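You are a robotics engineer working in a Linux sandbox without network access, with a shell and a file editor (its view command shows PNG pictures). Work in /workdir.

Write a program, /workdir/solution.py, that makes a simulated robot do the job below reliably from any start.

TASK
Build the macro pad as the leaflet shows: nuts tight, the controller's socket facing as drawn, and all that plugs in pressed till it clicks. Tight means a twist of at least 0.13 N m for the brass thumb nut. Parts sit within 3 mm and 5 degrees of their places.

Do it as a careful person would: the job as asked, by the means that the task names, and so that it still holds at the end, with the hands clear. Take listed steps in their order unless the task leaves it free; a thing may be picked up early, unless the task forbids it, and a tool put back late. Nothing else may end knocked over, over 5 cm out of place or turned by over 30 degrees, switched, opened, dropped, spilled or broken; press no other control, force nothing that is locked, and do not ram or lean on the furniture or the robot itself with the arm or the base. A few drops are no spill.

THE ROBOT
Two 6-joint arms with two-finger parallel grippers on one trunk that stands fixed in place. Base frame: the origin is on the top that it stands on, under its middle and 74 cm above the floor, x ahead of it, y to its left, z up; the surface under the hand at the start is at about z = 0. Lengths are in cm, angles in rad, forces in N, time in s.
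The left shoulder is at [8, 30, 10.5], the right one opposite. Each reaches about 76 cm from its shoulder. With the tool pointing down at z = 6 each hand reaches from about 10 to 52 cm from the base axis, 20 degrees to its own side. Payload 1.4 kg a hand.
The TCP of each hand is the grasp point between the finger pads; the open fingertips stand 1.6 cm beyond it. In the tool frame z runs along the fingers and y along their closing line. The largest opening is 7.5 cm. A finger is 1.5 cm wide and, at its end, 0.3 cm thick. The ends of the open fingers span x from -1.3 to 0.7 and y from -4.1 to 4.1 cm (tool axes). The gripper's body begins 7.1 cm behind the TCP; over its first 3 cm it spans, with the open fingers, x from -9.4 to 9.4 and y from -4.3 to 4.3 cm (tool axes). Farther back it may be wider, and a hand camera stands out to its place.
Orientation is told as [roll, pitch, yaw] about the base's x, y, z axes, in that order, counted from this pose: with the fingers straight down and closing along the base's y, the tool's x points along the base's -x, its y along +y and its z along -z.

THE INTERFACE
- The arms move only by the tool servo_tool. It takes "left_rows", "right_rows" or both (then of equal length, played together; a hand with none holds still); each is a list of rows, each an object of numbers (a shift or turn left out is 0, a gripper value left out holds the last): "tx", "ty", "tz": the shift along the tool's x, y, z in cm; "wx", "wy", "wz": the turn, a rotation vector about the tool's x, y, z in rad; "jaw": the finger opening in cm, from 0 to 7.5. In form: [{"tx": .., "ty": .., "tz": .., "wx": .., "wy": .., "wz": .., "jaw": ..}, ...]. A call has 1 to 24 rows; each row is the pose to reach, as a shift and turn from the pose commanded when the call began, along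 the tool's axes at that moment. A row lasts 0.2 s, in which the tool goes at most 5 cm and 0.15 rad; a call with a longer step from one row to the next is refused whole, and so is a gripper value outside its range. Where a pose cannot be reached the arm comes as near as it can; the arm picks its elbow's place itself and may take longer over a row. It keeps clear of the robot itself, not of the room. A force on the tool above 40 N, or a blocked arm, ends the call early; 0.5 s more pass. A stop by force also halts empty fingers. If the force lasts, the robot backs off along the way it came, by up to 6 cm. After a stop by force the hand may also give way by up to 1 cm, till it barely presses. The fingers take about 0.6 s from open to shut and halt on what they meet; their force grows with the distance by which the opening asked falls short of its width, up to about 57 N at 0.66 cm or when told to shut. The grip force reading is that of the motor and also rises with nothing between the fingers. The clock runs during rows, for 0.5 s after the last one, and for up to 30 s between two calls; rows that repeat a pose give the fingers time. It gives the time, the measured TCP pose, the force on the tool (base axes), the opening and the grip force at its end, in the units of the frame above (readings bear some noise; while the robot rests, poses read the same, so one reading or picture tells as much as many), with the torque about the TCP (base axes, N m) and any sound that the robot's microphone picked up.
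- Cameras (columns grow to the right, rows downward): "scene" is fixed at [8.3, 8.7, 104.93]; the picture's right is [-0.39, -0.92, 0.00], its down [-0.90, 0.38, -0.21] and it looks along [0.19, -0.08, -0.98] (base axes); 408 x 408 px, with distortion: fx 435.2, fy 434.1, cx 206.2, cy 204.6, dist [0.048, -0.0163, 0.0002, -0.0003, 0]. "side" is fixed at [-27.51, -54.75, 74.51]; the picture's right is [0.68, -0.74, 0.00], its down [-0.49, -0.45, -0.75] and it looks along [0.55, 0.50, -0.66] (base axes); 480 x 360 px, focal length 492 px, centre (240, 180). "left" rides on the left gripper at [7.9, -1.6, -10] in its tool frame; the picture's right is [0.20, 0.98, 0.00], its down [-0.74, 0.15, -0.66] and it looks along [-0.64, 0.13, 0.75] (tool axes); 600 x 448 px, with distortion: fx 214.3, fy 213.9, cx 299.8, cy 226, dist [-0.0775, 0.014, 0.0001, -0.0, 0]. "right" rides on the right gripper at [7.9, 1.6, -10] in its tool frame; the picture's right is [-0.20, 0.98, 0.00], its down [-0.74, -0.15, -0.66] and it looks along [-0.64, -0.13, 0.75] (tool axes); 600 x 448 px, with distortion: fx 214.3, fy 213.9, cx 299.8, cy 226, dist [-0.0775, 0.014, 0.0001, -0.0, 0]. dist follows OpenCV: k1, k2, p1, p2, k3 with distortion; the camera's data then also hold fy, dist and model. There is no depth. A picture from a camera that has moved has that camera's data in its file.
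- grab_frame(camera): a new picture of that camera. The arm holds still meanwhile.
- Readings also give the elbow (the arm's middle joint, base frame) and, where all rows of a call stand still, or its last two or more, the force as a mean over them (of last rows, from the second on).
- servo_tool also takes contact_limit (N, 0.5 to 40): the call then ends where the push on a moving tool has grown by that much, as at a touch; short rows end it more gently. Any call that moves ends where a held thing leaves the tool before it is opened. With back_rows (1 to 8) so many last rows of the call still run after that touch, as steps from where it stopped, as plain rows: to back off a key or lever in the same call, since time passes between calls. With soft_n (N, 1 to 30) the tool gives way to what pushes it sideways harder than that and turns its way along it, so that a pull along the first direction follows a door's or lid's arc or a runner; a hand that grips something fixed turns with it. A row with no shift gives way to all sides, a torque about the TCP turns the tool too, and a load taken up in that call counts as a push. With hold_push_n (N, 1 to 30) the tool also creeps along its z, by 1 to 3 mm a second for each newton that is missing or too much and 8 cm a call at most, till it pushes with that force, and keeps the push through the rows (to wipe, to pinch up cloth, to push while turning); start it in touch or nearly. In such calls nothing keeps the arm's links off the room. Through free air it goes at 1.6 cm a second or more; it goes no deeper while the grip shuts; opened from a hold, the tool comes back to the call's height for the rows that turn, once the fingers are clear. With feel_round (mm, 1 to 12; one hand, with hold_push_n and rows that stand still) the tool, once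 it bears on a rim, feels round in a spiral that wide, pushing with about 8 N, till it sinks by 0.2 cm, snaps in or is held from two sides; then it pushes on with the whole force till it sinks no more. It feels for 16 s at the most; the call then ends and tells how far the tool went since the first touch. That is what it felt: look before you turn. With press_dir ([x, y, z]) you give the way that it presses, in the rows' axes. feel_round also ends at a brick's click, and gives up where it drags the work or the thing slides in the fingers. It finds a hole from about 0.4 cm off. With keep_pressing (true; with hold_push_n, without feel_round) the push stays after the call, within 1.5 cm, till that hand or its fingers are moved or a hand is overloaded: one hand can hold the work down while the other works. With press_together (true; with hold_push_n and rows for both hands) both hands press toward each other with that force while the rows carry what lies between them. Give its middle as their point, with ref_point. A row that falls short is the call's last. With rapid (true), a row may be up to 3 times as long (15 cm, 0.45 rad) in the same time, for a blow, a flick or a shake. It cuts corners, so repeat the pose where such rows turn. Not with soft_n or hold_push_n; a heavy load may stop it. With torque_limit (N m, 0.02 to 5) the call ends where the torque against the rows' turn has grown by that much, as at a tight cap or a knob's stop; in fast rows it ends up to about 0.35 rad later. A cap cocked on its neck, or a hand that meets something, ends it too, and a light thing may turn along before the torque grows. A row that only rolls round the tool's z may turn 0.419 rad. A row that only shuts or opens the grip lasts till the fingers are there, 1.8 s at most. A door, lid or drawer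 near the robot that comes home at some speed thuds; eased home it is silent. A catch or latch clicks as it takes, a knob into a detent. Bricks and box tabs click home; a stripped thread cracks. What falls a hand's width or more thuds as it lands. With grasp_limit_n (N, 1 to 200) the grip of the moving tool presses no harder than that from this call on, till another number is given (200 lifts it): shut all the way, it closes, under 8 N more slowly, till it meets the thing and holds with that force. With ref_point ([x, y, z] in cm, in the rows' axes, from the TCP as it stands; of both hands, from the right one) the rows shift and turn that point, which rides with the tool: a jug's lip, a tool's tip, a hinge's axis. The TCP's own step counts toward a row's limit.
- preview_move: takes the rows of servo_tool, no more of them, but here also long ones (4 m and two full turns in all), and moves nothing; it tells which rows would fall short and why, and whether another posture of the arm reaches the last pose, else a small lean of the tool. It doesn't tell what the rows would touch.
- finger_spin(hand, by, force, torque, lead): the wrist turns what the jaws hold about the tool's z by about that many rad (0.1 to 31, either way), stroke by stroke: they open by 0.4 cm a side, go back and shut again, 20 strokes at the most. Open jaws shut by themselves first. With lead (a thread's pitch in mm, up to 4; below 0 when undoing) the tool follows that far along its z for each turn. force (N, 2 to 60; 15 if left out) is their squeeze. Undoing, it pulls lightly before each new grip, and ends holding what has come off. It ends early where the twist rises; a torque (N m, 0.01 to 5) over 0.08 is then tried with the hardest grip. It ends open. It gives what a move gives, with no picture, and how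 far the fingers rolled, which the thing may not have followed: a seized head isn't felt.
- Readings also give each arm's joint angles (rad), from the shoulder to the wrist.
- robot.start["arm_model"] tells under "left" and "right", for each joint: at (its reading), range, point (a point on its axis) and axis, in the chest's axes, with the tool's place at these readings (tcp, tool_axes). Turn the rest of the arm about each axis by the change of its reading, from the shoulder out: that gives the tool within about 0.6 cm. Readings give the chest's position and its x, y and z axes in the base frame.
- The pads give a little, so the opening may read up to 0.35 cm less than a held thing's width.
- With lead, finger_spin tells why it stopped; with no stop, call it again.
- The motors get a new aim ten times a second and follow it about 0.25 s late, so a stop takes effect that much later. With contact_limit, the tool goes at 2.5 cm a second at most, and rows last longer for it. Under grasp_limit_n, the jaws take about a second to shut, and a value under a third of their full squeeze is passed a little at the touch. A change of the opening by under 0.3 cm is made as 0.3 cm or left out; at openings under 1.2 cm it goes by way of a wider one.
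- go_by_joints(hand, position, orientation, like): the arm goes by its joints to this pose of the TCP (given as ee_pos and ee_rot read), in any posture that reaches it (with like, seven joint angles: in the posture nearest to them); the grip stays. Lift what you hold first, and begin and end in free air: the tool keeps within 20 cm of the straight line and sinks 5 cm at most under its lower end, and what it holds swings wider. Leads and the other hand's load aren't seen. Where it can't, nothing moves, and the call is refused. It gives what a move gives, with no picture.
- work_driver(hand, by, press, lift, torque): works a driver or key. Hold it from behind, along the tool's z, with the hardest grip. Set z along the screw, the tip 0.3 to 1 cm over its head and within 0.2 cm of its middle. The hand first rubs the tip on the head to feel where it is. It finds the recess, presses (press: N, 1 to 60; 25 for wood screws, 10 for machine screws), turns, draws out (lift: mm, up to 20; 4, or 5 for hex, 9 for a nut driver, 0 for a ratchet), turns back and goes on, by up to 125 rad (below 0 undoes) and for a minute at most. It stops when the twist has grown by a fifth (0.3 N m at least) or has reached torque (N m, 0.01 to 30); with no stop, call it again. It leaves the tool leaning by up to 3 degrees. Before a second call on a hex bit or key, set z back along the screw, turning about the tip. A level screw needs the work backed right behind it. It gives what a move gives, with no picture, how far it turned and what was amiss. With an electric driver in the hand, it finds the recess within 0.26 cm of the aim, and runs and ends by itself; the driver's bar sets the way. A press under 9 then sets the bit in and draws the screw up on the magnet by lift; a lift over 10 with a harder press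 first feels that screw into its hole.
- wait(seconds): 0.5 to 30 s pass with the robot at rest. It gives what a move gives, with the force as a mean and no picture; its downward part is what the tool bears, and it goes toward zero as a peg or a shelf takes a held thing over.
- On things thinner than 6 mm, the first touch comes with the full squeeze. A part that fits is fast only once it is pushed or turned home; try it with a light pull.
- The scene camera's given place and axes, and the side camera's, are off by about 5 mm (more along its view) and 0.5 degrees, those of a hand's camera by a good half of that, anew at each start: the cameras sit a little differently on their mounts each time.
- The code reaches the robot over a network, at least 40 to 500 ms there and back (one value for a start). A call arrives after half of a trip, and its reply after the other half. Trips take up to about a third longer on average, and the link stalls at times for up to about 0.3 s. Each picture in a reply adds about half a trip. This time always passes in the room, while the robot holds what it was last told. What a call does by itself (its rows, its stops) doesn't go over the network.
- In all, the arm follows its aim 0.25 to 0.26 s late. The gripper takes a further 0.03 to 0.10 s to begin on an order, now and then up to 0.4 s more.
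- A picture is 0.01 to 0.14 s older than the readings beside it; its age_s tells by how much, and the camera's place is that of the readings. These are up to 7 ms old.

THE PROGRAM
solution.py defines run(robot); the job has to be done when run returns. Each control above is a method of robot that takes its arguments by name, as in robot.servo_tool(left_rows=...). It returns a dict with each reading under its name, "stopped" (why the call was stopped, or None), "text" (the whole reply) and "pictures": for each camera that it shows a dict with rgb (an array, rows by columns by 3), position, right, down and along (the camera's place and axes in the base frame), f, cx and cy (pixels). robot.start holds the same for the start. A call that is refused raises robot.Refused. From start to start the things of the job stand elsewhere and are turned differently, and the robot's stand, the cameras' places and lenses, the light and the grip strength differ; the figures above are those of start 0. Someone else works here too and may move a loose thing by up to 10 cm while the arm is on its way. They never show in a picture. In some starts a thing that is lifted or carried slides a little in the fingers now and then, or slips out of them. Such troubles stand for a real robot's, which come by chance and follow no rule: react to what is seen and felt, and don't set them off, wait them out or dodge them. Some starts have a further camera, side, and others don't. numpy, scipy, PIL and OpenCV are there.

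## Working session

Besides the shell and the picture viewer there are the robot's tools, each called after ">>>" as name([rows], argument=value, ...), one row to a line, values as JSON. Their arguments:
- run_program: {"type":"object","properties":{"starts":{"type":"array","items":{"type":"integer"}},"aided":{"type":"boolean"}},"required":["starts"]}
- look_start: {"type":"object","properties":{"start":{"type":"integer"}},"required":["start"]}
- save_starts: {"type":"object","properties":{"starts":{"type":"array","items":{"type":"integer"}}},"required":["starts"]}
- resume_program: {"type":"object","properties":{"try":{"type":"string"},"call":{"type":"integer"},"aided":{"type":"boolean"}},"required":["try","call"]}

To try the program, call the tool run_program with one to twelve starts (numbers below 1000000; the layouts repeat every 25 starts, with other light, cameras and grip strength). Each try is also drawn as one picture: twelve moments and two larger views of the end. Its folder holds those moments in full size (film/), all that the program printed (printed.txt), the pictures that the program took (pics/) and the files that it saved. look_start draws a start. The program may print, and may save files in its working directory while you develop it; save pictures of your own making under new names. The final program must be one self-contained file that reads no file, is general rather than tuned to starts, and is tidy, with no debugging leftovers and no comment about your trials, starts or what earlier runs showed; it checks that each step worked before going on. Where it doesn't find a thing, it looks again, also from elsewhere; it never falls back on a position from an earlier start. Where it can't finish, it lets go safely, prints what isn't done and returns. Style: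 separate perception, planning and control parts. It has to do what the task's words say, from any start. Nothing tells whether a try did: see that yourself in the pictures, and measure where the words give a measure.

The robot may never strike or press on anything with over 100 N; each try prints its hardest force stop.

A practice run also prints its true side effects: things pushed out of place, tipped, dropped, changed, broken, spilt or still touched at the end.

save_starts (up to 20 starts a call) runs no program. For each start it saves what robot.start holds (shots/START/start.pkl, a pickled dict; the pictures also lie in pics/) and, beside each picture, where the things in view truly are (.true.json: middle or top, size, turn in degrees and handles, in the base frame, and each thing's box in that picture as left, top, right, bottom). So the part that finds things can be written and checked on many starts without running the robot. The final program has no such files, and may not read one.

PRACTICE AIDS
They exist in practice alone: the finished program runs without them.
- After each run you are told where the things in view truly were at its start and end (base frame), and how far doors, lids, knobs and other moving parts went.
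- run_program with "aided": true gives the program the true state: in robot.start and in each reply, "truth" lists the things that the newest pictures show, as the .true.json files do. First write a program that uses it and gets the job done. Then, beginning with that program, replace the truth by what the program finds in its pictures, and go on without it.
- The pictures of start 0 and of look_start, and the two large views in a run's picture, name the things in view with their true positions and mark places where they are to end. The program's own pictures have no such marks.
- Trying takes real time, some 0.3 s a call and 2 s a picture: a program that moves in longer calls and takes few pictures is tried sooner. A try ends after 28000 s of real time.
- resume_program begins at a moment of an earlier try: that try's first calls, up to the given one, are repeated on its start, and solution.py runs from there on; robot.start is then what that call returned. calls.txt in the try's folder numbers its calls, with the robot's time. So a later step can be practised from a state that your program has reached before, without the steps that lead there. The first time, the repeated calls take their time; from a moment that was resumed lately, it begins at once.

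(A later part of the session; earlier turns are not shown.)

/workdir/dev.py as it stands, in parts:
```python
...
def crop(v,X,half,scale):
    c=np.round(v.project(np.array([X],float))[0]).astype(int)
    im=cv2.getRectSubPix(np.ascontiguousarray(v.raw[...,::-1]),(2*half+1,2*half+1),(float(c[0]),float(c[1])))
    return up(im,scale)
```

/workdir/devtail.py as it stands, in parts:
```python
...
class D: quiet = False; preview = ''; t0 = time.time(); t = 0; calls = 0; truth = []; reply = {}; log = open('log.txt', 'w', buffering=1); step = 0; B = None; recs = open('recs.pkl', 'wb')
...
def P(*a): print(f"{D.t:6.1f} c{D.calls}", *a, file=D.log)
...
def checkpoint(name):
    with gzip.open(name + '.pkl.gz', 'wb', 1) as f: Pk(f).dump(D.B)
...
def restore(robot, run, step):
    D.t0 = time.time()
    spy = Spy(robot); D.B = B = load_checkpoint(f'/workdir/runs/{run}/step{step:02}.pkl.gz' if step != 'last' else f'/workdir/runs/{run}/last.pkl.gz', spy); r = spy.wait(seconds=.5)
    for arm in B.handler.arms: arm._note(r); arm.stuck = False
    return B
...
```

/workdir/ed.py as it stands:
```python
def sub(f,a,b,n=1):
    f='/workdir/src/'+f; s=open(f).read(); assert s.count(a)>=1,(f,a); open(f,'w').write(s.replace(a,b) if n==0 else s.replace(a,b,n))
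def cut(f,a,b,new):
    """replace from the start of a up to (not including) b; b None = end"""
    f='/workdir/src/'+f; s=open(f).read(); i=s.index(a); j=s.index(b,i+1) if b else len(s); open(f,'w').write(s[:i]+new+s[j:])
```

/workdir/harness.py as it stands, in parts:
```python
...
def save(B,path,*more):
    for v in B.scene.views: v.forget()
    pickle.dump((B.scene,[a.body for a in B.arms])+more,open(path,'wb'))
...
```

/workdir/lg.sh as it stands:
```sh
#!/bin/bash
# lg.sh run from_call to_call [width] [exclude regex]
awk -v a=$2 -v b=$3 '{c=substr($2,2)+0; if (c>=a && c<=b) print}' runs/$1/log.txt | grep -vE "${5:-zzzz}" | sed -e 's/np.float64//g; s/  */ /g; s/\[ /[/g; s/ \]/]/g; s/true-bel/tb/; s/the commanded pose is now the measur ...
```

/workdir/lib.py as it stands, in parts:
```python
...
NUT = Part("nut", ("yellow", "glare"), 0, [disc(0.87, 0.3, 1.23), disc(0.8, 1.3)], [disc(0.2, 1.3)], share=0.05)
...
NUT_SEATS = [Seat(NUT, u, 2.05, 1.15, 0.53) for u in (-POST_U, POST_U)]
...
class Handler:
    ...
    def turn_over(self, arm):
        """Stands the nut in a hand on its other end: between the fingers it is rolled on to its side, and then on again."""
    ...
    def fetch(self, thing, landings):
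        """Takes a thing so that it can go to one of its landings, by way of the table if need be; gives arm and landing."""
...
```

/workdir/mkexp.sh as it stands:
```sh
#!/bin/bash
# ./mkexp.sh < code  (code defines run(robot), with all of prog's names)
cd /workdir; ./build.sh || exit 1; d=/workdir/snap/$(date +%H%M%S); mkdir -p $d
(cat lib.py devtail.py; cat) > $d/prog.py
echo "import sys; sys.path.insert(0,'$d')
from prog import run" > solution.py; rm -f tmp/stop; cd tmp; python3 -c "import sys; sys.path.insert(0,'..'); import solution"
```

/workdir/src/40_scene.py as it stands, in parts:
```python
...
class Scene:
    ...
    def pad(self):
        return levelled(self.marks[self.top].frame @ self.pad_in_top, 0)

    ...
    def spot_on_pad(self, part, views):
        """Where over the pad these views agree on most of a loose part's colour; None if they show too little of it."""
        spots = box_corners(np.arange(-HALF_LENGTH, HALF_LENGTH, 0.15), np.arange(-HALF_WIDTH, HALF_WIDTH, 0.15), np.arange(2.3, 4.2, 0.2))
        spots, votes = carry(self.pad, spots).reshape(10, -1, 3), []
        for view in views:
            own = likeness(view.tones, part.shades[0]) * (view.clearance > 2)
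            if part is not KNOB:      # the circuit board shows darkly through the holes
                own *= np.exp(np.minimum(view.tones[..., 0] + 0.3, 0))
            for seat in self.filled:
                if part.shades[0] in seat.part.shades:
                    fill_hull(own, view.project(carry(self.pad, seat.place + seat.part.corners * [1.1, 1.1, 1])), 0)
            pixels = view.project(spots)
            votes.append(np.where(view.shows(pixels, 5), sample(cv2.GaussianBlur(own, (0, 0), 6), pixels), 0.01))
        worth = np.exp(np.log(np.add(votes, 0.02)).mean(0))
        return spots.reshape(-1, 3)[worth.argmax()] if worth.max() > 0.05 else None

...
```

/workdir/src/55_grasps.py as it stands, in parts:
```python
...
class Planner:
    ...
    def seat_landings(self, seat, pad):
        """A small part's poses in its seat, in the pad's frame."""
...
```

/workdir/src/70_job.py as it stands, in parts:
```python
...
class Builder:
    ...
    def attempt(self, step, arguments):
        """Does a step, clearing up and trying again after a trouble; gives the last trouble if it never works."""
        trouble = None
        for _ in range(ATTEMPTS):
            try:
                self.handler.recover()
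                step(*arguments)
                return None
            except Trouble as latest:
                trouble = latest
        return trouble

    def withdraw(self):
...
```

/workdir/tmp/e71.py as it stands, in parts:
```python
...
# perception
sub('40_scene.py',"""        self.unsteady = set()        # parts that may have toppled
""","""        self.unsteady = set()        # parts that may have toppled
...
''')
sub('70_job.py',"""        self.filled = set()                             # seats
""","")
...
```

```bash
cd /workdir && grep -n "=====" runs/066_start111/log.txt; ./lg.sh 066_start111 440 540 170 | head -80; ls runs/066_start111; cat src/60_arm.py
```

```text
1:   0.0 c0 ===== 0 look round (real 0 s, cpu 0)
6:  67.9 c35 ===== 1 set up the base (real 197 s, cpu 16)
13: 106.2 c56 ===== 2 lay the cork sheet (real 260 s, cpu 20)
24: 146.3 c85 ===== 3 lay the circuit board (real 318 s, cpu 22)
35: 178.1 c112 ===== 4 lay the spacer (real 364 s, cpu 23)
52: 286.2 c174 ===== 5 lay the switch plate (real 480 s, cpu 29)
63: 319.7 c199 ===== 6 lay the top frame (real 533 s, cpu 31)
76: 362.0 c228 ===== 7 look for the small parts (real 606 s, cpu 34)
81: 423.5 c258 ===== 8 start the first nut (real 675 s, cpu 44)
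119: 585.7 c363 ===== 9 tighten the first nut (real 1058 s, cpu 48)
141: 735.6 c448 ===== 10 start the second nut (real 1452 s, cpu 49)
175: 867.0 c537 ===== 11 tighten the second nut (real 1702 s, cpu 53)
 726.8 c440 ! ['stopped in row 11 (right hand): the torque grew by the amount asked; ']
 726.8 c440 twirl True 0.21 -0.47 [-0.1 -0.01 -0.03] w1.65 gf52.9 F[0.5, 0.3, 0.2] Tz -0.02 [(2.7, -121.0)]
 733.9 c446 ! ['stopped in row 5 (right hand): the torque grew by the amount asked; ']
 733.9 c446 twirl True 0.21 -0.13 [-0.06 -0.03 -0.02] w1.65 gf52.0 F[1.4, -0.1, 1.4] Tz 0.04 [(2.7, -128.0)]
 735.6 c448 ===== 10 start the second nut (real 1452 s, cpu 49)
 735.6 c448 take nut [48.63 -10.69 0.] y-1 t0.0 right cost 0.1 yaw 135 at [0. 0. 1.96] pitch 0 fit=True touch=False
 742.4 c451 confirm [0.02 -0.19 0. 0. 0. 0.] tb [-0.04 0.07 0.05] dy0 tilt0 ['ut 0.89']
 754.1 c464 shut w1.65 tips 0.43 moved 0.01
 754.1 c464 closed w1.65 gf51.0 F[1.9, -0.3, 1.4] [0.02 0.01 -0.03 -0.11 -0.02 -0.17]
 755.7 c466 in hand ok 14/14 [-0.08 -0.01 -0.01 0. -0. -0.] tb [0.09 0.17 -0.06] dy-0 tilt1
 755.7 c466 taken w1.65 gf50.2 F[-0.7, -1.0, -0.4] held [-0.06 0.08 -0.02 0. 0. 0.] tb [0.09 0.17 -0.06] dy-0 tilt1
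 760.5 c467 ! ['stopped in row 20 (right hand): the held thing left the tool; ']
 760.5 c467 TROUBLE the nut has slipped ['insert', 'touch_rim', 'travel', 'follow', 'play']
 760.5 c467 held [36.09 -31.33 7.12] y-35 t2.3 tb [2.03 1.63 -7.07] dy-0 tilt180 w0.0 gf36.5 F[-1.0, 0.6, 0.3]
 760.5 c467 RETRIEVE [-1.32 -35.02 5.07]
 760.5 c467 retrieved False
 762.7 c470 search nut 1 views: [37.95 -29.93 0.] y-7 t0.0 tb [0.15 0.23 0.05] dy-0 tilt180
 762.7 c470 take nut [37.95 -29.93 0.] y-7 t0.0 right cost 0.1 yaw -105 at [0. 0. 1.96] pitch 0 fit=True touch=False
 770.6 c473 confirm [0.06 0.35 0. 0. 0. -0.] tb [0.05 -0.11 0.05] dy-0 tilt180 ['ut 0.89']
 779.7 c483 shut w1.68 tips 0.25 moved -0.24
 784.7 c487 shut w1.68 tips 0.26 moved -0.00
 789.2 c491 shut w1.68 tips 0.31 moved 0.03
 789.2 c491 closed w1.68 gf46.1 F[0.9, -0.5, -0.2] [-0.04 -0.19 0.09 0.68 -0.37 0.13]
 790.8 c493 in hand ok 14/16 [-0.06 0.04 0.01 -0. 0. 0.] tb [0.05 -0.12 0.02] dy-0 tilt180
 790.8 c493 taken w1.68 gf46.0 F[0.4, -0.3, -0.8] held [0.04 -0.01 0.09 0. -0. -0.] tb [0.05 -0.12 0.02] dy-0 tilt180
 798.2 c496 in hand ok 11/16 [0.02 -0.06 0. -0. -0. 0.] tb [0.39 0.09 0.05] dy-0 tilt179
 798.2 c496 pad 133/141 good=True [-0.03 -0. -0.13 -0.]
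 801.5 c500 in hand ok 12/16 [0. -0.04 0. -0. 0. 0.] tb [0.29 0.11 0.06] dy0 tilt179
 801.5 c500 pad 121/125 good=True [-0.03 -0.04 -0.18 0.1]
 801.5 c500 rim [-0.12 0.19 1.15] held moved [-0.03 -0.11 0.08] w1.68 gf46.0 F[0.8, -0.8, 4.6] tb [0.25 0.13 0.13] dy0 tilt179 yaw -131 True err [0.08 0.07]
 829.9 c514 seek False 14 [-0. -0.12 1.17] [-0.02 -0.21 1.19] [-0.1 -0.14 1.19] [0. -0.2 1.2] [-0.19 -0.28 1.19] [-0.06 -0.31 1.2] [0.23 -0.32 1.18] [0.09 -0.18 1.2] [-0.
 831.3 c516 in hand ok 14/16 [-0.02 0.09 0. 0. 0. -0.] tb [0.18 0.05 0.1] dy0 tilt178
 831.3 c516 pad 130/143 good=True [-0.02 -0.04 -0.17 0.14]
 836.1 c522 in hand NO 9/16 [-0. -0.05 0. -0. -0. -0.] tb [0.21 0.1 0.16] dy-0 tilt177
 836.1 c522 pad 135/145 good=True [0. 0.01 -0.17 0.]
 836.1 c522 rim [-0.18 -0.61 1.15] held moved [-0.05 0.08 0.06] w1.68 gf45.5 F[0.4, 0.2, 5.2] tb [0.18 0.11 0.22] dy-0 tilt177 yaw -128 True err [0.08 0.07 0.13]
 858.5 c533 seek True 11 [0.07 -0.12 1.14] [-0.1 -0.18 1.12] [-0.01 -0.22 1.12] [-0.06 -0.27 1.11] [-0.11 -0.03 1.12] [0.09 -0.18 1.11] [0.09 -0.25 1.13] [-0.15 -0.21 1.1
 864.8 c535 twirl False None -2.93 [0.21 0.02 0.04] w1.68 gf45.2 F[-0.5, 2.0, 4.0] Tz 0.05 [(2.7, 106.0)]
 867.0 c537 ===== 11 tighten the second nut (real 1702 s, cpu 53)
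 872.7 c539 pad 138/149 good=True [0.04 0.02 -0.18 0.05]
calls.txt
film
film.png
last.pkl.gz
log.txt
pics
printed.txt
recs.pkl
solution.py
step01.pkl.gz
step02.pkl.gz
step03.pkl.gz
step04.pkl.gz
step05.pkl.gz
step06.pkl.gz
step07.pkl.gz
step08.pkl.gz
step09.pkl.gz
step10.pkl.gz
step11.pkl.gz
# ================================================================ control: one arm

ROW_KEYS = ("tx", "ty", "tz", "wx", "wy", "wz")


class Trouble(Exception):
    """A step did not work."""


class NoWay(Trouble):
    """A hand can't get to a pose."""


class Slip(Trouble):
    """What a hand held has left its fingers."""


class Arm:
    """One arm, moved to true poses of its hand."""

    def __init__(self, robot, side):
        self.robot, self.side = robot, side
        self.body = Body(side, robot.start)
        self.other = None
        self.thing = self.grasp = self.held = None      # what it holds, how, and that thing's pose in the hand's frame
        self.clicks = 0                                 # how many were heard during its moves, less the pops that undo one
        self.fell_short = False                         # whether its last move ended before its last row
        self.stuck = False                              # whether it could not go on along its last way
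        self.table_colour = None
        self._note(robot.start)

    def _note(self, reply):
        self.reading, self.opening = read_pose(reply, self.side), reply[self.side + "_width"]
        self.squeeze = reply[self.side + "_finger_force"]

    @property
    def hand(self):
        return self.body.hand(self.reading)

    @property
    def load(self):
        return carry_balls(self.held, self.thing.balls) if self.thing else NO_LOAD

    def grips(self):
        """Whether the fingers stand as far apart as they do on the thing of its grasp."""
        return -0.25 - self.grasp.play < self.opening - self.grasp.width < 0.25

    def balls(self):
        joints = self.body.joints(self.reading)
        return np.vstack([self.body.arm_balls(joints), self.body.hand_balls(joints),
                          carry_balls(self.hand, finger_balls(self.opening))])

    def view_of(self, picture):
        balls = np.vstack([self.body.arm_balls(self.body.joints(self.reading)), self.other.balls(), MAST])
        view = View(picture, self.body, self.reading, self.opening, balls, self.table_colour)
        self.table_colour = view.table
        return view

    def look(self):
        return self.view_of(self.robot.grab_frame(camera=self.side)["pictures"][self.side])

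    def play(self, rows, **options):
        """Plays rows; True if a limit on the torque ended them."""
        try:
            reply = self.robot.servo_tool(**{self.side + "_rows": rows}, **options)
        except self.robot.Refused as refusal:
            raise Trouble(f"a move was refused: {refusal}")
        self._note(reply)
        released = "left the tool" in (reply["stopped"] or "") and not self.thing
        self.fell_short = "out of reach" in reply["text"] or released
        heard = " ".join(line for line in reply["text"].splitlines() if "heard" in line)
        self.clicks += heard.count("snap") + heard.count("click") - heard.count("pop")
        if self.thing and not self.grips():
            raise Slip(f"the {self.thing.name} has slipped")
        if "leant" in reply["text"]:
            raise Trouble("the arm has met something")
        limited = "torque_limit" in options and "torque" in (reply["stopped"] or "")
        if reply["stopped"] and not limited and not released:
            raise Trouble(reply["stopped"])
        return limited

    def _row(self, reading, jaw):
        row = dict(zip(ROW_KEYS, twist_of(inverse(self.reading) @ reading).tolist()))
        return row if jaw is None else dict(row, jaw=float(jaw))

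    def follow(self, hands, jaw=None, stride=4.2, **options):
        """Moves the hand through these poses; the fingers go to the jaw once it has reached the first."""
        steps, last = [], self.reading
        for index, goal in enumerate(map(self.body.reading_for, hands)):
            gap = twist_of(inverse(last) @ goal)
            count = math.ceil(max(norm(gap[:3]) / stride, norm(gap[3:]) / 0.146, 0.5))
            steps += [(blend(last, goal, (i + 1) / count), jaw if index else None) for i in range(count)]
            last = goal
        shortfalls = 0
        while steps:
            gap = twist_of(inverse(self.reading) @ steps[0][0])
            count = math.ceil(max(norm(gap[:3]) / 4.9, norm(gap[3:]) / 0.148))
            steps[:0] = [(blend(self.reading, steps[0][0], i / count), None) for i in range(1, count)]
            count = next((i for i, (step, _) in enumerate(steps[:24]) if norm(turn_vector(inverse(self.reading) @ step)) > 3.0), 24)
            self.play([self._row(*step) for step in steps[:count]], **options)
            misses = [norm(twist_of(inverse(self.reading) @ step) * [1, 1, 1, 5, 5, 5]) for step, _ in steps[:count]]
            reached = np.argmin(misses) if self.fell_short else len(misses) - 1
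            steps, shortfalls = steps[reached + 1:], shortfalls + self.fell_short
            self.stuck = misses[reached] > 4.5 or shortfalls > 8
            if self.stuck:
                raise Trouble("the arm did not get there")

    def swing(self, hand):
        """Goes to a pose by a way that the robot finds itself."""
        reading, self.stuck = self.body.reading_for(hand), False
        turn = Rotation.from_matrix(reading[:3, :3] @ TOOL_DOWN.T).as_euler("xyz")
        try:
            self._note(self.robot.go_by_joints(hand=self.side, position=reading[:3, 3].tolist(), orientation=turn.tolist(),
                                               like=np.insert(self.body.chain.solve(reading), 2, 0).tolist()))
        except self.robot.Refused as refusal:
            raise Trouble(f"a move was refused: {refusal}")

    def may_follow(self, hands, way=()):
        """Whether the robot's own check lets the hand follow these poses, once it has come along a way."""
        way = way[::-math.ceil(len(way) / 16) or 1][::-1]
        gaps = np.array([twist_of(inverse(self.reading) @ self.body.reading_for(hand)) for hand in [*way, *hands]])
        for last, turn in zip(gaps[:, 3:], gaps[1:, 3:]):
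            if norm(turn - last) > math.pi:      # it has gone past half a turn
                turn -= 2 * math.pi * unit(turn)
        rows = [dict(zip(ROW_KEYS, gap)) for gap in gaps.tolist()]
        try:
            text = self.robot.preview_move(**{self.side + "_rows": rows})["text"]
        except self.robot.Refused:
            return False
        short = re.search(r"fall short: [^(]*?(\d+) \(", text)
        return not (short and int(short[1]) > len(way) and "robot's body" in text)

    def miss(self, hand, lever=3.0):
        """How far the hand is from a pose, counting a turn by what it does at the lever's end."""
        gap = twist_of(inverse(self.hand) @ hand)
        return math.hypot(norm(gap[:3]), lever * norm(gap[3:]))

    def settle(self, hand, within=0.12, lever=3.0, tries=3):
        """Corrects the hand's pose till it is near enough."""
        for _ in range(tries):
            if self.miss(hand, lever) > within:
                self.follow([hand], stride=1.5)

    def set_jaw(self, opening, **options):
        self.play([{"jaw": float(opening)}], **options)

    def press(self, force, twist=0.0):
        """Goes straight down till the hand pushes with this force, twisting to and fro meanwhile."""
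        rows = [{"wz": twist * way} for way in (0, 1, 1, -1, -1, 0)] if twist else [{}] * 4
        self.play(rows, hold_push_n=force, press_dir=(-self.hand[2, :3]).tolist())

    def nudge(self, shifts, **options):
        """Shifts the hand's aim, one row for each shift (base axes, all from the present aim)."""
        self.play([dict(zip(ROW_KEYS, (self.hand[:3, :3].T @ shift).tolist())) for shift in np.array(shifts, float)], **options)

    def drag(self, shift, force):
        """Moves the hand by a level shift while it pushes down with this force."""
        shares = np.linspace(0, 1, math.ceil(norm(shift) / 0.4) + 1)[1:]
        self.nudge(np.outer(shares, shift), hold_push_n=force, press_dir=(-self.hand[2, :3]).tolist())

    def twirl(self, place, yaw, jaw, step, **options):
        """Sets the fingers, then turns the upright hand at a place to a yaw; True if a limit on the torque ended that."""
        start = hand_yaw(self.hand)
        turn = wrapped(yaw - start)
        hands = [tool_pose(place, start + turn * share) for share in np.linspace(0, 1, math.ceil(abs(turn) / step) + 1)[1:]]
        pause = [] if jaw is None else [{"jaw": jaw}] * 3
        return self.play(pause + [self._row(self.body.reading_for(hand), None) for hand in hands], **options)
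```

```bash
cd /workdir && python3 - <<'E'
from ed import *
sub('40_scene.py', "worth.max() > 0.05", "worth.max() > 0.13")
sub('70_job.py', """                trouble = latest
""", """                trouble = latest
                print(f"Trouble: {trouble}.")
""")
E
cat > tmp/exp20.py <<'E'
def run(robot):
    B = restore(robot, '066_start111', 10); H = B.handler; S = B.scene; Pl = B.planner
    S.filled = set(); B.finds = collections.defaultdict(list); B.misses = collections.defaultdict(list)
    seat = NUT_SEATS[1]
    try:
        arm, target = H.fetch(NUT, Pl.seat_landings(seat, B.pad()))
        P('TURN OVER'); H.turn_over(arm)
        P('after', [(t['centre'], t['tilt']) for t in D.truth if 'nut' in t['name']])
    except Trouble as t: P('T', t)
    checkpoint('step10')
    P('=== insert', B.attempt(B.insert, (seat,)))
    P('after', [(t['centre'], t['tilt']) for t in D.truth if 'nut' in t['name']])
    checkpoint('step11')
    P('end real', time.time() - D.t0)
E
./mkexp.sh < tmp/exp20.py; grep -n "def rolling_grasp" -A12 src/55_grasps.py; grep -n "def rolling_place" -A22 src/55_grasps.py; grep -n "def pinch" -A16 src/55_grasps.py; grep -n "def soft_grasp" -A10 src/55_grasps.py
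```

```text
146:def rolling_grasp(middle, lean):
147-    """A way to hold the nut, whose middle is at this height, before or after it is rolled."""
148-    return Grasp([0, 0, min(middle, 0.7)], 0.0, lean, 2 * NUT.half_sizes[0] - 0.1, 0.9, 0, fitting=False)
149-
150-
151-# ================================================================ planning: moves
152-
153-BRUSH = 0.45        # by which the balls that stand for an arm are larger than it is
154-CRAMPED = 11.0      # from an arm's foot, within which a hand may have to lean out to take something
155-
156-Move = collections.namedtuple("Move", "cost body grasp thing frame target")
157-Shove = collections.namedtuple("Shove", "cost body hands drag")
158-
440:    def rolling_place(self, body, frame):
441-        """A free place at which a hand has room to roll the nut over; None if there is none."""
442-        grasps = [rolling_grasp(0.5, lean) for lean in (-NUT_LEAN, 0, NUT_LEAN)]
443-        return next((place for place in self.free_places(NUT, frame, 2.6)
444-                     if all(self.strain(body, grasp.over(place), grasp.opening) < 0.8 for grasp in grasps)
445-                     and self.obstruction(NUT, place, grasps).max() < 1.0), None)
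446-
447-    def outward(self, part, frame):
448-        """A move that takes a small part away from an arm's foot; None if there is none."""
449-        return self.aside(part, frame, lambda place: self.foot_distance(place) > CRAMPED + 6)
450-
451-    def resiting(self, base):
452-        """A move that brings the base to where the hands can work better; None if it had best stay."""
453-        def hardship(place):
454-            return min(self.hardship(levelled(place, 0) @ turn) for turn in (np.eye(4), HALF_TURN))
455-
456-        here = hardship(base) if tilt_of(base) < 0.035 and base[2, 3] < BASE.rest + 0.3 else math.inf
457-        if here < 1.5:
458-            return None
459-        move = self.aside(BASE, base, lambda place: self.hardship(levelled(place, 0), 0.8) < 0.8)
460-        return move if move or here < math.inf else self.aside(BASE, base, lambda place: hardship(place) < math.inf)
461-
462-
434:    def pinch(self, part, frame):
435-        """The easiest move that takes a part softly from where it lies on the pad."""
436-        grasps = [soft_grasp(part, yaw) for yaw in ALONG]
437-        return min((Move(self.strain(body, grasp.over(frame), grasp.opening), body, grasp, part, frame, None)
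438-                    for body in self.bodies for grasp in grasps), key=lambda move: move.cost)
439-
440-    def rolling_place(self, body, frame):
441-        """A free place at which a hand has room to roll the nut over; None if there is none."""
442-        grasps = [rolling_grasp(0.5, lean) for lean in (-NUT_LEAN, 0, NUT_LEAN)]
443-        return next((place for place in self.free_places(NUT, frame, 2.6)
444-                     if all(self.strain(body, grasp.over(place), grasp.opening) < 0.8 for grasp in grasps)
445-                     and self.obstruction(NUT, place, grasps).max() < 1.0), None)
446-
447-    def outward(self, part, frame):
448-        """A move that takes a small part away from an arm's foot; None if there is none."""
449-        return self.aside(part, frame, lambda place: self.foot_distance(place) > CRAMPED + 6)
450-
140:def soft_grasp(part, yaw):
141-    """A way to take a small part that lies anyhow, so softly that the fingers slide off anything that is fast."""
142-    span = 2 * norm(part.half_sizes)
143-    return Grasp([0, 0, 0.5], yaw, 0, span, 1.2, 0, SOFTEST, fitting=False, play=span - 0.6)
144-
145-
146-def rolling_grasp(middle, lean):
147-    """A way to hold the nut, whose middle is at this height, before or after it is rolled."""
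148-    return Grasp([0, 0, min(middle, 0.7)], 0.0, lean, 2 * NUT.half_sizes[0] - 0.1, 0.9, 0, fitting=False)
149-
150-
```

>>> resume_program(try="066_start111", call=448, aided=true)

```text
start 111: the program ran to its end; ended at 850 s after 89 calls; force stops 0; side effects: none; picture: runs/067_start111/film.png
truly, at the start (base frame, cm): macro pad base middle [15.4, -62.0, 1.6], turned -69.0 degrees; cork sheet middle [41.0, -37.0, 1.3], turned -90.0 degrees; green circuit board middle [39.6, -58.9, 2.5], turned 86.0 degrees; white spacer middle [39.6, -61.5, 1.3], turned -90.0 degrees; macro pad switch plate middle [24.0, -14.8, 1.4], turned -90.0 degrees; orange top frame middle [40.8, -15.5, 1.4], turned -90.0 degrees; brass thumb nut middle [13.8, -39.5, 0.7], turned 137.0 degrees; brass thumb nut middle [48.6, -10.8, 0.7], turned -38.0 degrees; blue controller board middle [35.1, -18.4, 0.6], turned 167.0 degrees; small display middle [25.0, -42.9, 0.5], turned 53.0 degrees; red key switch middle [21.5, -38.7, 0.8], turned -129.0 degrees; yellow key switch middle [32.4, -58.5, 0.8], turned -52.0 degrees; green key switch middle [18.7, -42.9, 0.8], turned 140.0 degrees; blue key switch middle [25.3, -37.0, 0.8], turned -120.0 degrees; red keycap middle [33.0, -19.3, 0.6], turned 2.0 degrees; yellow keycap middle [35.1, -34.2, 0.6], turned -86.0 degrees
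truly, at the end (base frame, cm): macro pad base middle [12.3, -57.9, 1.6], turned -54.0 degrees; cork sheet middle [12.3, -57.9, 1.0], turned 126.0 degrees; green circuit board middle [12.3, -57.9, 2.1], turned 126.0 degrees; white spacer middle [12.4, -57.9, 1.4], turned -54.0 degrees; macro pad switch plate middle [12.3, -57.9, 1.6], turned 126.0 degrees; orange top frame middle [12.4, -57.9, 1.9], turned 126.0 degrees; brass thumb nut middle [17.5, -65.0, 2.7], turned -128.0 degrees; brass thumb nut middle [4.6, -48.3, 0.7], turned -122.0 degrees; blue controller board middle [35.1, -18.5, 0.6], turned 168.0 degrees; small display middle [25.0, -42.9, 0.5], turned 53.0 degrees; red key switch middle [21.5, -38.7, 0.8], turned -129.0 degrees; yellow key switch middle [32.4, -58.5, 0.8], turned -52.0 degrees; green key switch middle [18.7, -42.9, 0.8], turned 140.0 degrees; blue key switch middle [25.3, -37.0, 0.8], turned -120.0 degrees; red keycap middle [33.0, -19.3, 0.6], turned 1.0 degrees; yellow keycap middle [35.1, -34.2, 0.6], turned -86.0 degrees
```

```bash
cd /workdir; ls runs | tail -2; cut -c1-220 runs/067*/log.txt
```

```text
066_start99
067_start111
 736.8 c1 take nut [ 48.63 -10.69   0.  ] y-1 t0.0 right cost 0.1 yaw 135 at [0.   0.   1.96] pitch 0 fit=True touch=False
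 743.4 c4   confirm [ 0.05 -0.17  0.    0.    0.   -0.  ] true-bel [-0.07  0.06  0.05] dy0 tilt0 ['ut 0.91']
 753.0 c15   shut w1.65 tips 0.56 moved -0.02
 757.4 c19   shut w1.65 tips 0.30 moved -0.12
 757.4 c19   closed w1.65 gf46.9 F[-0.3, 0.8, 0.0] [ 0.06  0.03  0.1  -0.49  0.13  0.32]
 759.0 c21   in hand ok 14/14 [-0.13 -0.02 -0.02  0.   -0.   -0.  ] true-bel [ 0.04  0.08 -0.08] dy0 tilt0
 759.0 c21   taken w1.65 gf46.2 F[-1.4, -0.4, -2.0] held [-0.12  0.15  0.11  0.    0.    0.  ] true-bel [ 0.04  0.08 -0.08] dy0 tilt0
 759.0 c21 TURN OVER
 759.0 c21 put nut [ 34. -13.   0.] y164 t0.0
 772.2 c29   put [ 34.   -12.99   0.  ] y163 t0.0 true-bel [-0.    0.09  0.05] dy0 tilt0
 772.2 c30   confirm [-0.06 -0.11  0.    0.    0.    0.  ] true-bel [0.13 0.1  0.05] dy0 tilt0 ['ut 0.93']
 782.7 c40   shut w1.65 tips 0.15 moved -0.00
 782.7 c40   closed w1.65 gf50.3 F[0.4, -0.7, 1.0] [-0.08  0.01  0.15 -0.28 -0.24  0.21]
 797.3 c50   shut w1.62 tips 0.41 moved -0.00
 797.3 c50   closed w1.62 gf51.7 F[-0.6, 0.0, 0.3] [-0.05 -0.    0.06 -0.07  0.02  0.21]
 804.0 c55 after [([17.5, -65.0, 2.7], 0), ([34.0, -13.0, 0.9], 90)]
 804.0 c55 search nut 1 views: [ 34.11 -13.29   0.  ] y1 t0.0 true-bel [-0.11  0.29  0.25] dy-0 tilt90
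 804.0 c55 take nut [ 34.11 -13.29   0.  ] y1 t0.0 right cost 0.1 yaw -75 at [0.   0.   1.96] pitch 0 fit=True touch=False
 807.2 c57   confirm [-0.1   0.02  0.    0.    0.   -0.  ] true-bel [-0.01  0.27  0.25] dy-0 tilt90 ['ut 0.82']
 815.2 c66   shut w1.65 tips 0.31 moved -0.22
 815.2 c66   closed w1.65 gf51.8 F[-0.7, 0.2, 0.5] [ 0.   -0.01  0.09  0.26  0.11 -0.08]
 816.8 c68   in hand ok 15/15 [-0.1  -0.04 -0.    0.    0.   -0.  ] true-bel [0.06 0.27 0.2 ] dy0 tilt91
 816.8 c68   taken w1.65 gf51.8 F[-0.5, -0.6, -1.3] held [-0.01 -0.11  0.09 -0.    0.    0.  ] true-bel [0.06 0.27 0.2 ] dy0 tilt91
 826.1 c71   in hand NO 5/16 [-0.07  0.24  0.    0.    0.    0.  ] true-bel [-0.06  0.17  0.21] dy-0 tilt89
 826.1 c71   pad 133/139 good=True [-0.01 -0.   -0.15 -0.02]
 830.1 c76   in hand NO 7/15 [ 0.1  -0.07  0.   -0.   -0.    0.  ] true-bel [-0.08  0.09  0.15] dy0 tilt90
 830.1 c76   pad 116/121 good=True [-0.03 -0.07 -0.17  0.15]
 830.1 c76   rim [-0.52  0.65  0.95] held moved [-0.05 -0.01  0.08] w1.65 gf52.6 F[-0.1, -0.9, 3.7] true-bel [-0.12  0.11  0.22] dy0 tilt90 yaw -130 False err [ 0.08 -0.12]
 831.9 c78   in hand ok 12/15 [ 0.08 -0.    0.    0.   -0.   -0.  ] true-bel [-0.09  0.15  0.24] dy-0 tilt90
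 831.9 c78   pad 124/133 good=True [-0.04 -0.05 -0.15  0.13]
 835.1 c82   in hand NO 4/24 [ 0.95  0.04  0.    0.   -0.   -0.  ] true-bel [-0.03  0.15  0.3 ] dy0 tilt89
 835.1 c82   pad 130/138 good=True [ 0.02  0.01 -0.14  0.02]
 835.1 c82   rim [-0.16 -0.49  1.15] held moved [ 0.02 -0.02  0.1 ] w1.65 gf51.8 F[0.4, -0.2, 6.1] true-bel [-0.09  0.17  0.39] dy0 tilt89 yaw -130 True err [ 0.08 -0.12  0.18]
 841.4 c85   seek True 3 [ 0.01 -0.17  1.13] [-0.02  0.07  1.12] [-0.48  0.74  0.81]
 847.7 c87   twirl False None -2.88 [0.05 1.43 0.08] w1.65 gf52.3 F[-1.3, 0.5, 5.5] Tz 0.02 [(3.8, 102.0)]
 849.9 c89 === insert None
 849.9 c89 after [([17.5, -65.0, 2.7], 0), ([4.6, -48.3, 0.7], 0)]
 849.9 c89 end real 193.49100494384766
```

```bash
cd /workdir && ls runs/067_start111 runs/067_start111/film runs/067_start111/pics | head -60; sed -n 28,58p runs/067_start111/calls.txt | cut -c1-200; tail -70 runs/067_start111/calls.txt | head -40| cut -c1-150; grep -n "NUT_LEAN\|^NUT\b\|^NUT " src/*.py; grep -n "class Grasp" -A45 src/55_grasps.py
```

```text
runs/067_start111:
calls.txt
film
film.png
log.txt
pics
printed.txt
recs.pkl
solution.py
step10.pkl.gz
step11.pkl.gz

runs/067_start111/film:
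00_0s.png
01_26s.png
02_68s.png
03_104s.png
04_158s.png
05_198s.png
06_276s.png
07_344s.png
08_478s.png
09_592s.png
10_775s.png
11_850s.png

runs/067_start111/pics:
501_right.json
501_right.png
518_right.json
518_right.png
526_right.json
526_right.png
527_right.json
527_right.png
553_right.json
553_right.png
555_right.json
555_right.png
567_right.json
567_right.png
570_right.json
570_right.png
575_right.json
575_right.png
577_right.json
577_right.png
581_right.json
581_right.png
28 58.2 s servo_tool
29 58.3 s grab_frame
30 60.9 s servo_tool
31 61.0 s grab_frame
32 65.7 s servo_tool
33 65.8 s grab_frame
34 67.9 s servo_tool
35 67.9 s grab_frame
36 87.4 s servo_tool
37 87.5 s grab_frame
38 87.7 s preview_move
39 88.8 s servo_tool
40 89.7 s servo_tool
41 90.5 s servo_tool
42 91.2 s servo_tool
43 92.0 s servo_tool
44 93.0 s servo_tool
45 93.8 s servo_tool
46 95.2 s servo_tool
47 96.7 s servo_tool
48 98.3 s servo_tool
49 98.4 s grab_frame
50 100.1 s servo_tool
51 101.1 s servo_tool
52 102.5 s servo_tool
53 103.8 s servo_tool
54 104.8 s servo_tool
55 106.2 s servo_tool
56 106.3 s grab_frame
57 114.7 s servo_tool
58 114.7 s grab_frame
468 759.0 s servo_tool
469 759.1 s grab_frame
470 764.9 s servo_tool
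471 766.6 s servo_tool
472 767.6 s servo_tool
473 768.6 s servo_tool
474 770.0 s servo_tool
475 770.8 s servo_tool
476 772.2 s servo_tool
477 772.3 s grab_frame
478 772.5 s grab_frame
479 774.1 s servo_tool
480 774.9 s servo_tool
481 775.7 s servo_tool
482 776.5 s servo_tool
483 777.7 s servo_tool
484 778.5 s servo_tool
485 779.3 s servo_tool
486 780.0 s servo_tool
487 781.4 s servo_tool
488 782.7 s servo_tool
489 785.9 s servo_tool
490 787.3 s servo_tool
491 788.3 s servo_tool
492 790.5 s servo_tool
493 791.3 s servo_tool
494 792.1 s servo_tool
495 793.3 s servo_tool
496 794.1 s servo_tool
497 796.0 s servo_tool
498 797.3 s servo_tool
499 800.3 s servo_tool
500 801.7 s servo_tool
501 802.6 s servo_tool
502 804.0 s servo_tool
503 804.1 s grab_frame
504 807.2 s servo_tool
505 807.2 s grab_frame
506 807.5 s preview_move
507 808.3 s servo_tool
src/25_kit.py:165:NUT = Part("nut", ("yellow", "glare"), 0, [disc(0.87, 0.3, 1.23), disc(0.8, 1.3)], [disc(0.2, 1.3)], share=0.05)
src/55_grasps.py:11:NUT_LEAN = 0.6            # how far a hand leans either way to roll the nut over
src/55_grasps.py:442:        grasps = [rolling_grasp(0.5, lean) for lean in (-NUT_LEAN, 0, NUT_LEAN)]
src/65_handler.py:291:            frame, grasp = place @ shifted(x=ahead), rolling_grasp(middle, -NUT_LEAN)
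src/65_handler.py:293:            rolled = frame @ pose(rotation([0, 2 * NUT_LEAN, 0]), UP * 1.0) @ shifted(z=-middle) @ grasp.hand
18:class Grasp:
19-    """A way to hold a thing."""
20-
21-    def __init__(self, tips, yaw, pitch, width, gap, cost, force=HARDEST, fitting=True, touching=False, first=None, play=0.0, roll=0.0):
22-        sideways = flat_pose(*tips, yaw) @ pose(rotation([roll, 0, 0]))
23-        self.hand = sideways @ tool_pose([0, 0, 0], 0, pitch) @ shifted(z=-FINGERTIP)      # in the thing's frame
24-        self.yaw, self.cost, self.force = yaw, cost + 3 * abs(pitch) + 5 * abs(roll), force
25-        self.width, self.opening = width, width + gap
26-        self.play = play              # how much narrower the thing gets if it turns between the fingers
27-        self.fitting = fitting        # whether the thing can be built in as it is held
28-        self.touching = touching      # whether the fingertips are set on something before they shut
29-        self.first = first or self    # a wider grasp that first squares the thing up between the fingers
30-        self.way = self.hand[:3, 2] / self.hand[2, 2]      # along which the hand comes and goes, for each cm of height
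31-        self.righting = None          # how a toppled thing is turned before it is put down
32-
33-    @property
34-    def slanting(self):
35-        return norm(self.way[:2]) > 0.1
36-
37-    def put(self, place):
38-        """The pose in which the thing is put down at a place."""
39-        return place if self.righting is None else place @ self.righting
40-
41-    def over(self, frame, height=0.0):
42-        """The hand's pose at a thing with this pose, or on its way there."""
43-        return frame @ shifted(*height * self.way) @ self.hand
44-
45-    def descent(self, frame):
46-        return [self.first.over(frame, height) for height in (2.6, 1.4, 0)]
47-
48-    def sweep(self):
49-        """Points in the hand's frame that the fingers' ends take up as they come down open and shut, and the gripper's heel."""
50-        across = (self.width / 2 + 0.35, self.opening / 2 + 0.1, self.opening / 2 + 0.45)
51-        along = ((-0.6, 1.4), (0, 1.4), (0.65, 1.4), (-1.2, 0.7), (0.7, 0.7), (-2.4, -0.7), (-0.8, -0.7), (0.7, -0.7), (-3.3, -1.8))
52-        heel = [(-9.5, y, -5.4) for y in (-4.3, -1.4, 1.4, 4.3)]
53-        return np.array([(x, side * y, z) for x, z in along for y in across for side in (-1, 1)] + heel)
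54-
55-
56-def leaning_tips(yaw, pitch, spot=(0, 0)):
57-    """Where the fingertips of a leaning hand end to hold a small part at a spot: clear of the table, and a little past it."""
58-    return np.r_[spot + 0.6 * tool_pose([0, 0, 0], yaw, pitch)[:2, 2], 0.3 + 0.55 * abs(pitch)]
59-
60-
61-def fingertips(opening):
62-    return np.vstack([finger_corners(opening, side)[:4] for side in (-1, 1)])
63-
```

View /workdir/runs/067_start111/film.png

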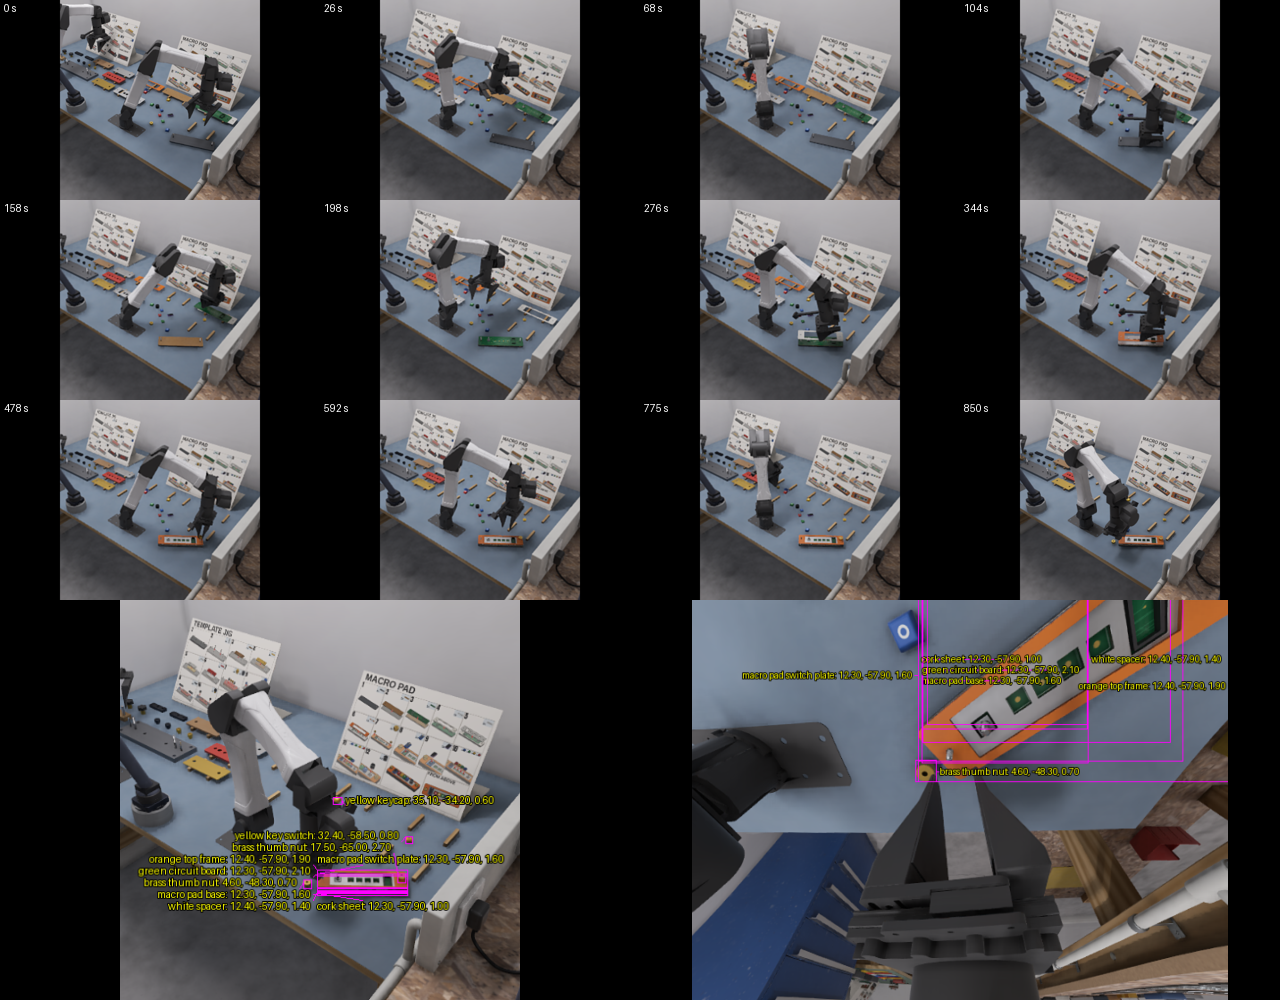

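```bash
cd /workdir && python3 - <<'E'
from PIL import Image
ims=[Image.open(f'runs/067_start111/pics/{n}_right.png').crop((180,130,420,370)).resize((480,480),Image.LANCZOS) for n in (527,553,555,567,570,575)]
o=Image.new('RGB',(1440,960))
for i,m in enumerate(ims): o.paste(m,(i%3*480,i//3*480))
o.save('v/a.png')
E
sed -n 120,204p src/25_kit.py
```

```text
    def __init__(self, name, shades, turns, body, trim=(), share=0.4, least=0.55, solids=(), topples=()):
        self.name, self.shades = name, shades      # its own shade, then others that it shows
        self.share = share                         # the least part of it that has its own shade
        self.least = least                         # the least score at which something counts as this part
        self.turns = turns                         # in how many ways it looks the same; 0 if it is round
        self.corners = np.vstack(body)
        self.trim = trim                           # solids on the body that have another colour
        self.solids = solids                       # all of it from the foot up, each solid with its paint
        self.half_sizes, self.rest, self.top = self.corners[:, :2].max(0), 0.0, self.corners[:, 2].max()
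        self.balls = np.array([(0, 0, 0.8, 1.0)])
        self.whole, self.lie = self, np.eye(4)
        self.toppled = [Toppled(self, angle) for angle in topples]

    def relief(self, local, margin):
        return self.top

    def outline(self, seen, rough):
        """The same as a plate's, along the part's silhouette."""
        pixels = seen(self.corners)
        loop = cv2.convexHull(pixels.astype(np.float32), returnPoints=False)[:, 0]
        loop = np.r_[loop, loop[0]]
        edges = np.diff(pixels[loop], axis=0)
        arc = np.r_[0, np.cumsum(np.linalg.norm(edges, axis=1))]
        places = (np.arange(40) + 0.5) * arc[-1] / 40
        points = np.stack([np.interp(places, arc, values) for values in self.corners[loop].T], 1)
        along = unit(edges)[np.clip(np.searchsorted(arc, places) - 1, 0, len(edges) - 1)]
        return points, np.c_[along[:, 1], -along[:, 0]], np.zeros(40), np.ones(40)


class Toppled(Part):
    """A part that has fallen over about its v axis, taken as a thing of its own with a level frame."""

    def __init__(self, part, angle):
        def lie(tilt):
            corners = carry(pose(rotation([0, tilt, 0])), np.vstack([solid for solid, _ in part.solids]))
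            return pose(rotation([0, tilt, 0]), [-(corners[:, 0].max() + corners[:, 0].min()) / 2, 0, -corners[:, 2].min()])

        super().__init__(part.name, part.shades, part.turns if angle == math.pi else 1,
                         [carry(lie(angle), solid) for solid, _ in part.solids], solids=part.solids)
        self.whole, self.lie = part, lie(angle)      # the part, and its pose in this frame
        self.roll = min(angle, 1.2)                  # how far a hand turns it back in one go
        self.righting = lie(angle - self.roll) @ inverse(self.lie)      # what that does to this frame


OWN, DARK, LIGHT = 1, 2, 3      # paints
NUT = Part("nut", ("yellow", "glare"), 0, [disc(0.87, 0.3, 1.23), disc(0.8, 1.3)], [disc(0.2, 1.3)], share=0.05)
KNOB = Part("knob", ("black", "neutral"), 0, [disc(1.0, 0, 1.48), disc(0.9, 1.58)], share=0.2, least=0.7)
CONTROLLER = Part("controller", ("blue", "sheen"), 1, [slab(0.9, 1.7, 0.64, 0.8)],
                  [slab(0.42, 0.33, 0.8, 1.1, v=1.45)] + [slab(0.06, 0.8, 0.8, 1.2, u=u) for u in (-0.42, 0.42)]
                  + [slab(0.48, 0.06, 0.8, 1.2, v=v) for v in (-0.74, 0.74)], share=0.1, least=0.4)
DISPLAY_SOLIDS = [(slab(0.2, 0.55, 0, 0.57), DARK), (slab(0.74, 1.49, 0.57, 0.72), OWN), (slab(0.6, 1.27, 0.72, 0.98), DARK)]
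DISPLAY = Part("display", ("purple", "neutral", "black"), 2, [solid for solid, _ in DISPLAY_SOLIDS[1:]], share=0.12, least=0.65,
               solids=DISPLAY_SOLIDS, topples=(0.785,))
SWITCH_BODY = np.vstack([slab(0.775, 0.775, 0.47, 0.57), slab(0.71, 0.71, 0.92), slab(0.59, 0.59, 1.12)])
SWITCH_STEM = disc(0.17, 1.12, 1.5)
SWITCHES = {colour: Part(colour + " switch", (colour,), 4, [SWITCH_BODY], [SWITCH_STEM], topples=(1.29, 1.68, 2.42),
                         solids=[(slab(0.66, 0.66, 0, 0.47), DARK), (SWITCH_BODY, OWN), (SWITCH_STEM, LIGHT)]) for colour in KEY_U}
CAP_BODY = np.vstack([slab(0.875, 0.875, 0), slab(0.835, 0.835, 0.5), slab(0.655, 0.655, 1.08)])
CAPS = {colour: Part(colour + " keycap", (colour,), 4, [CAP_BODY], [disc(0.38, 1.08)], topples=(1.88, math.pi),
                     solids=[(CAP_BODY, OWN), (disc(0.3, 1.08, 1.09), LIGHT)]) for colour in KEY_U}
PARTS = (NUT, KNOB, CONTROLLER, DISPLAY, *SWITCHES.values(), *CAPS.values())


class Seat:
    """Where a small part goes."""

    def __init__(self, part, u, height, rim, mouth):
        self.part, self.place = part, np.array([u, 0.0, height])
        self.rim = rim                           # how much higher the part stands if it misses the seat
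        self.drop = rim - mouth                  # how far it sinks from there once it has found it


NUT_SEATS = [Seat(NUT, u, 2.05, 1.15, 0.53) for u in (-POST_U, POST_U)]
PLUG_SEATS = ([Seat(CONTROLLER, CONTROLLER_U, 1.25, 0.5, 0.14), Seat(DISPLAY, CONTROLLER_U, 2.05, 0.38, 0.16)]
              + [Seat(SWITCHES[colour], u, 1.25, 0.5, 0.14) for colour, u in KEY_U.items()]
              + [Seat(CAPS[colour], u, 2.42, 0.33, 0.13) for colour, u in KEY_U.items()]
              + [Seat(KNOB, KNOB_U, 2.2, 1.05, 0.1)])


def turned_like(thing, frame, other):
    """Of the poses in which a thing looks as it does in the one given, the nearest to another."""
    gap = wrapped(yaw_of(other) - yaw_of(frame))
    return frame @ flat_pose(yaw=gap - wrapped(gap, 2 * math.pi / thing.turns) if thing.turns else gap)
```

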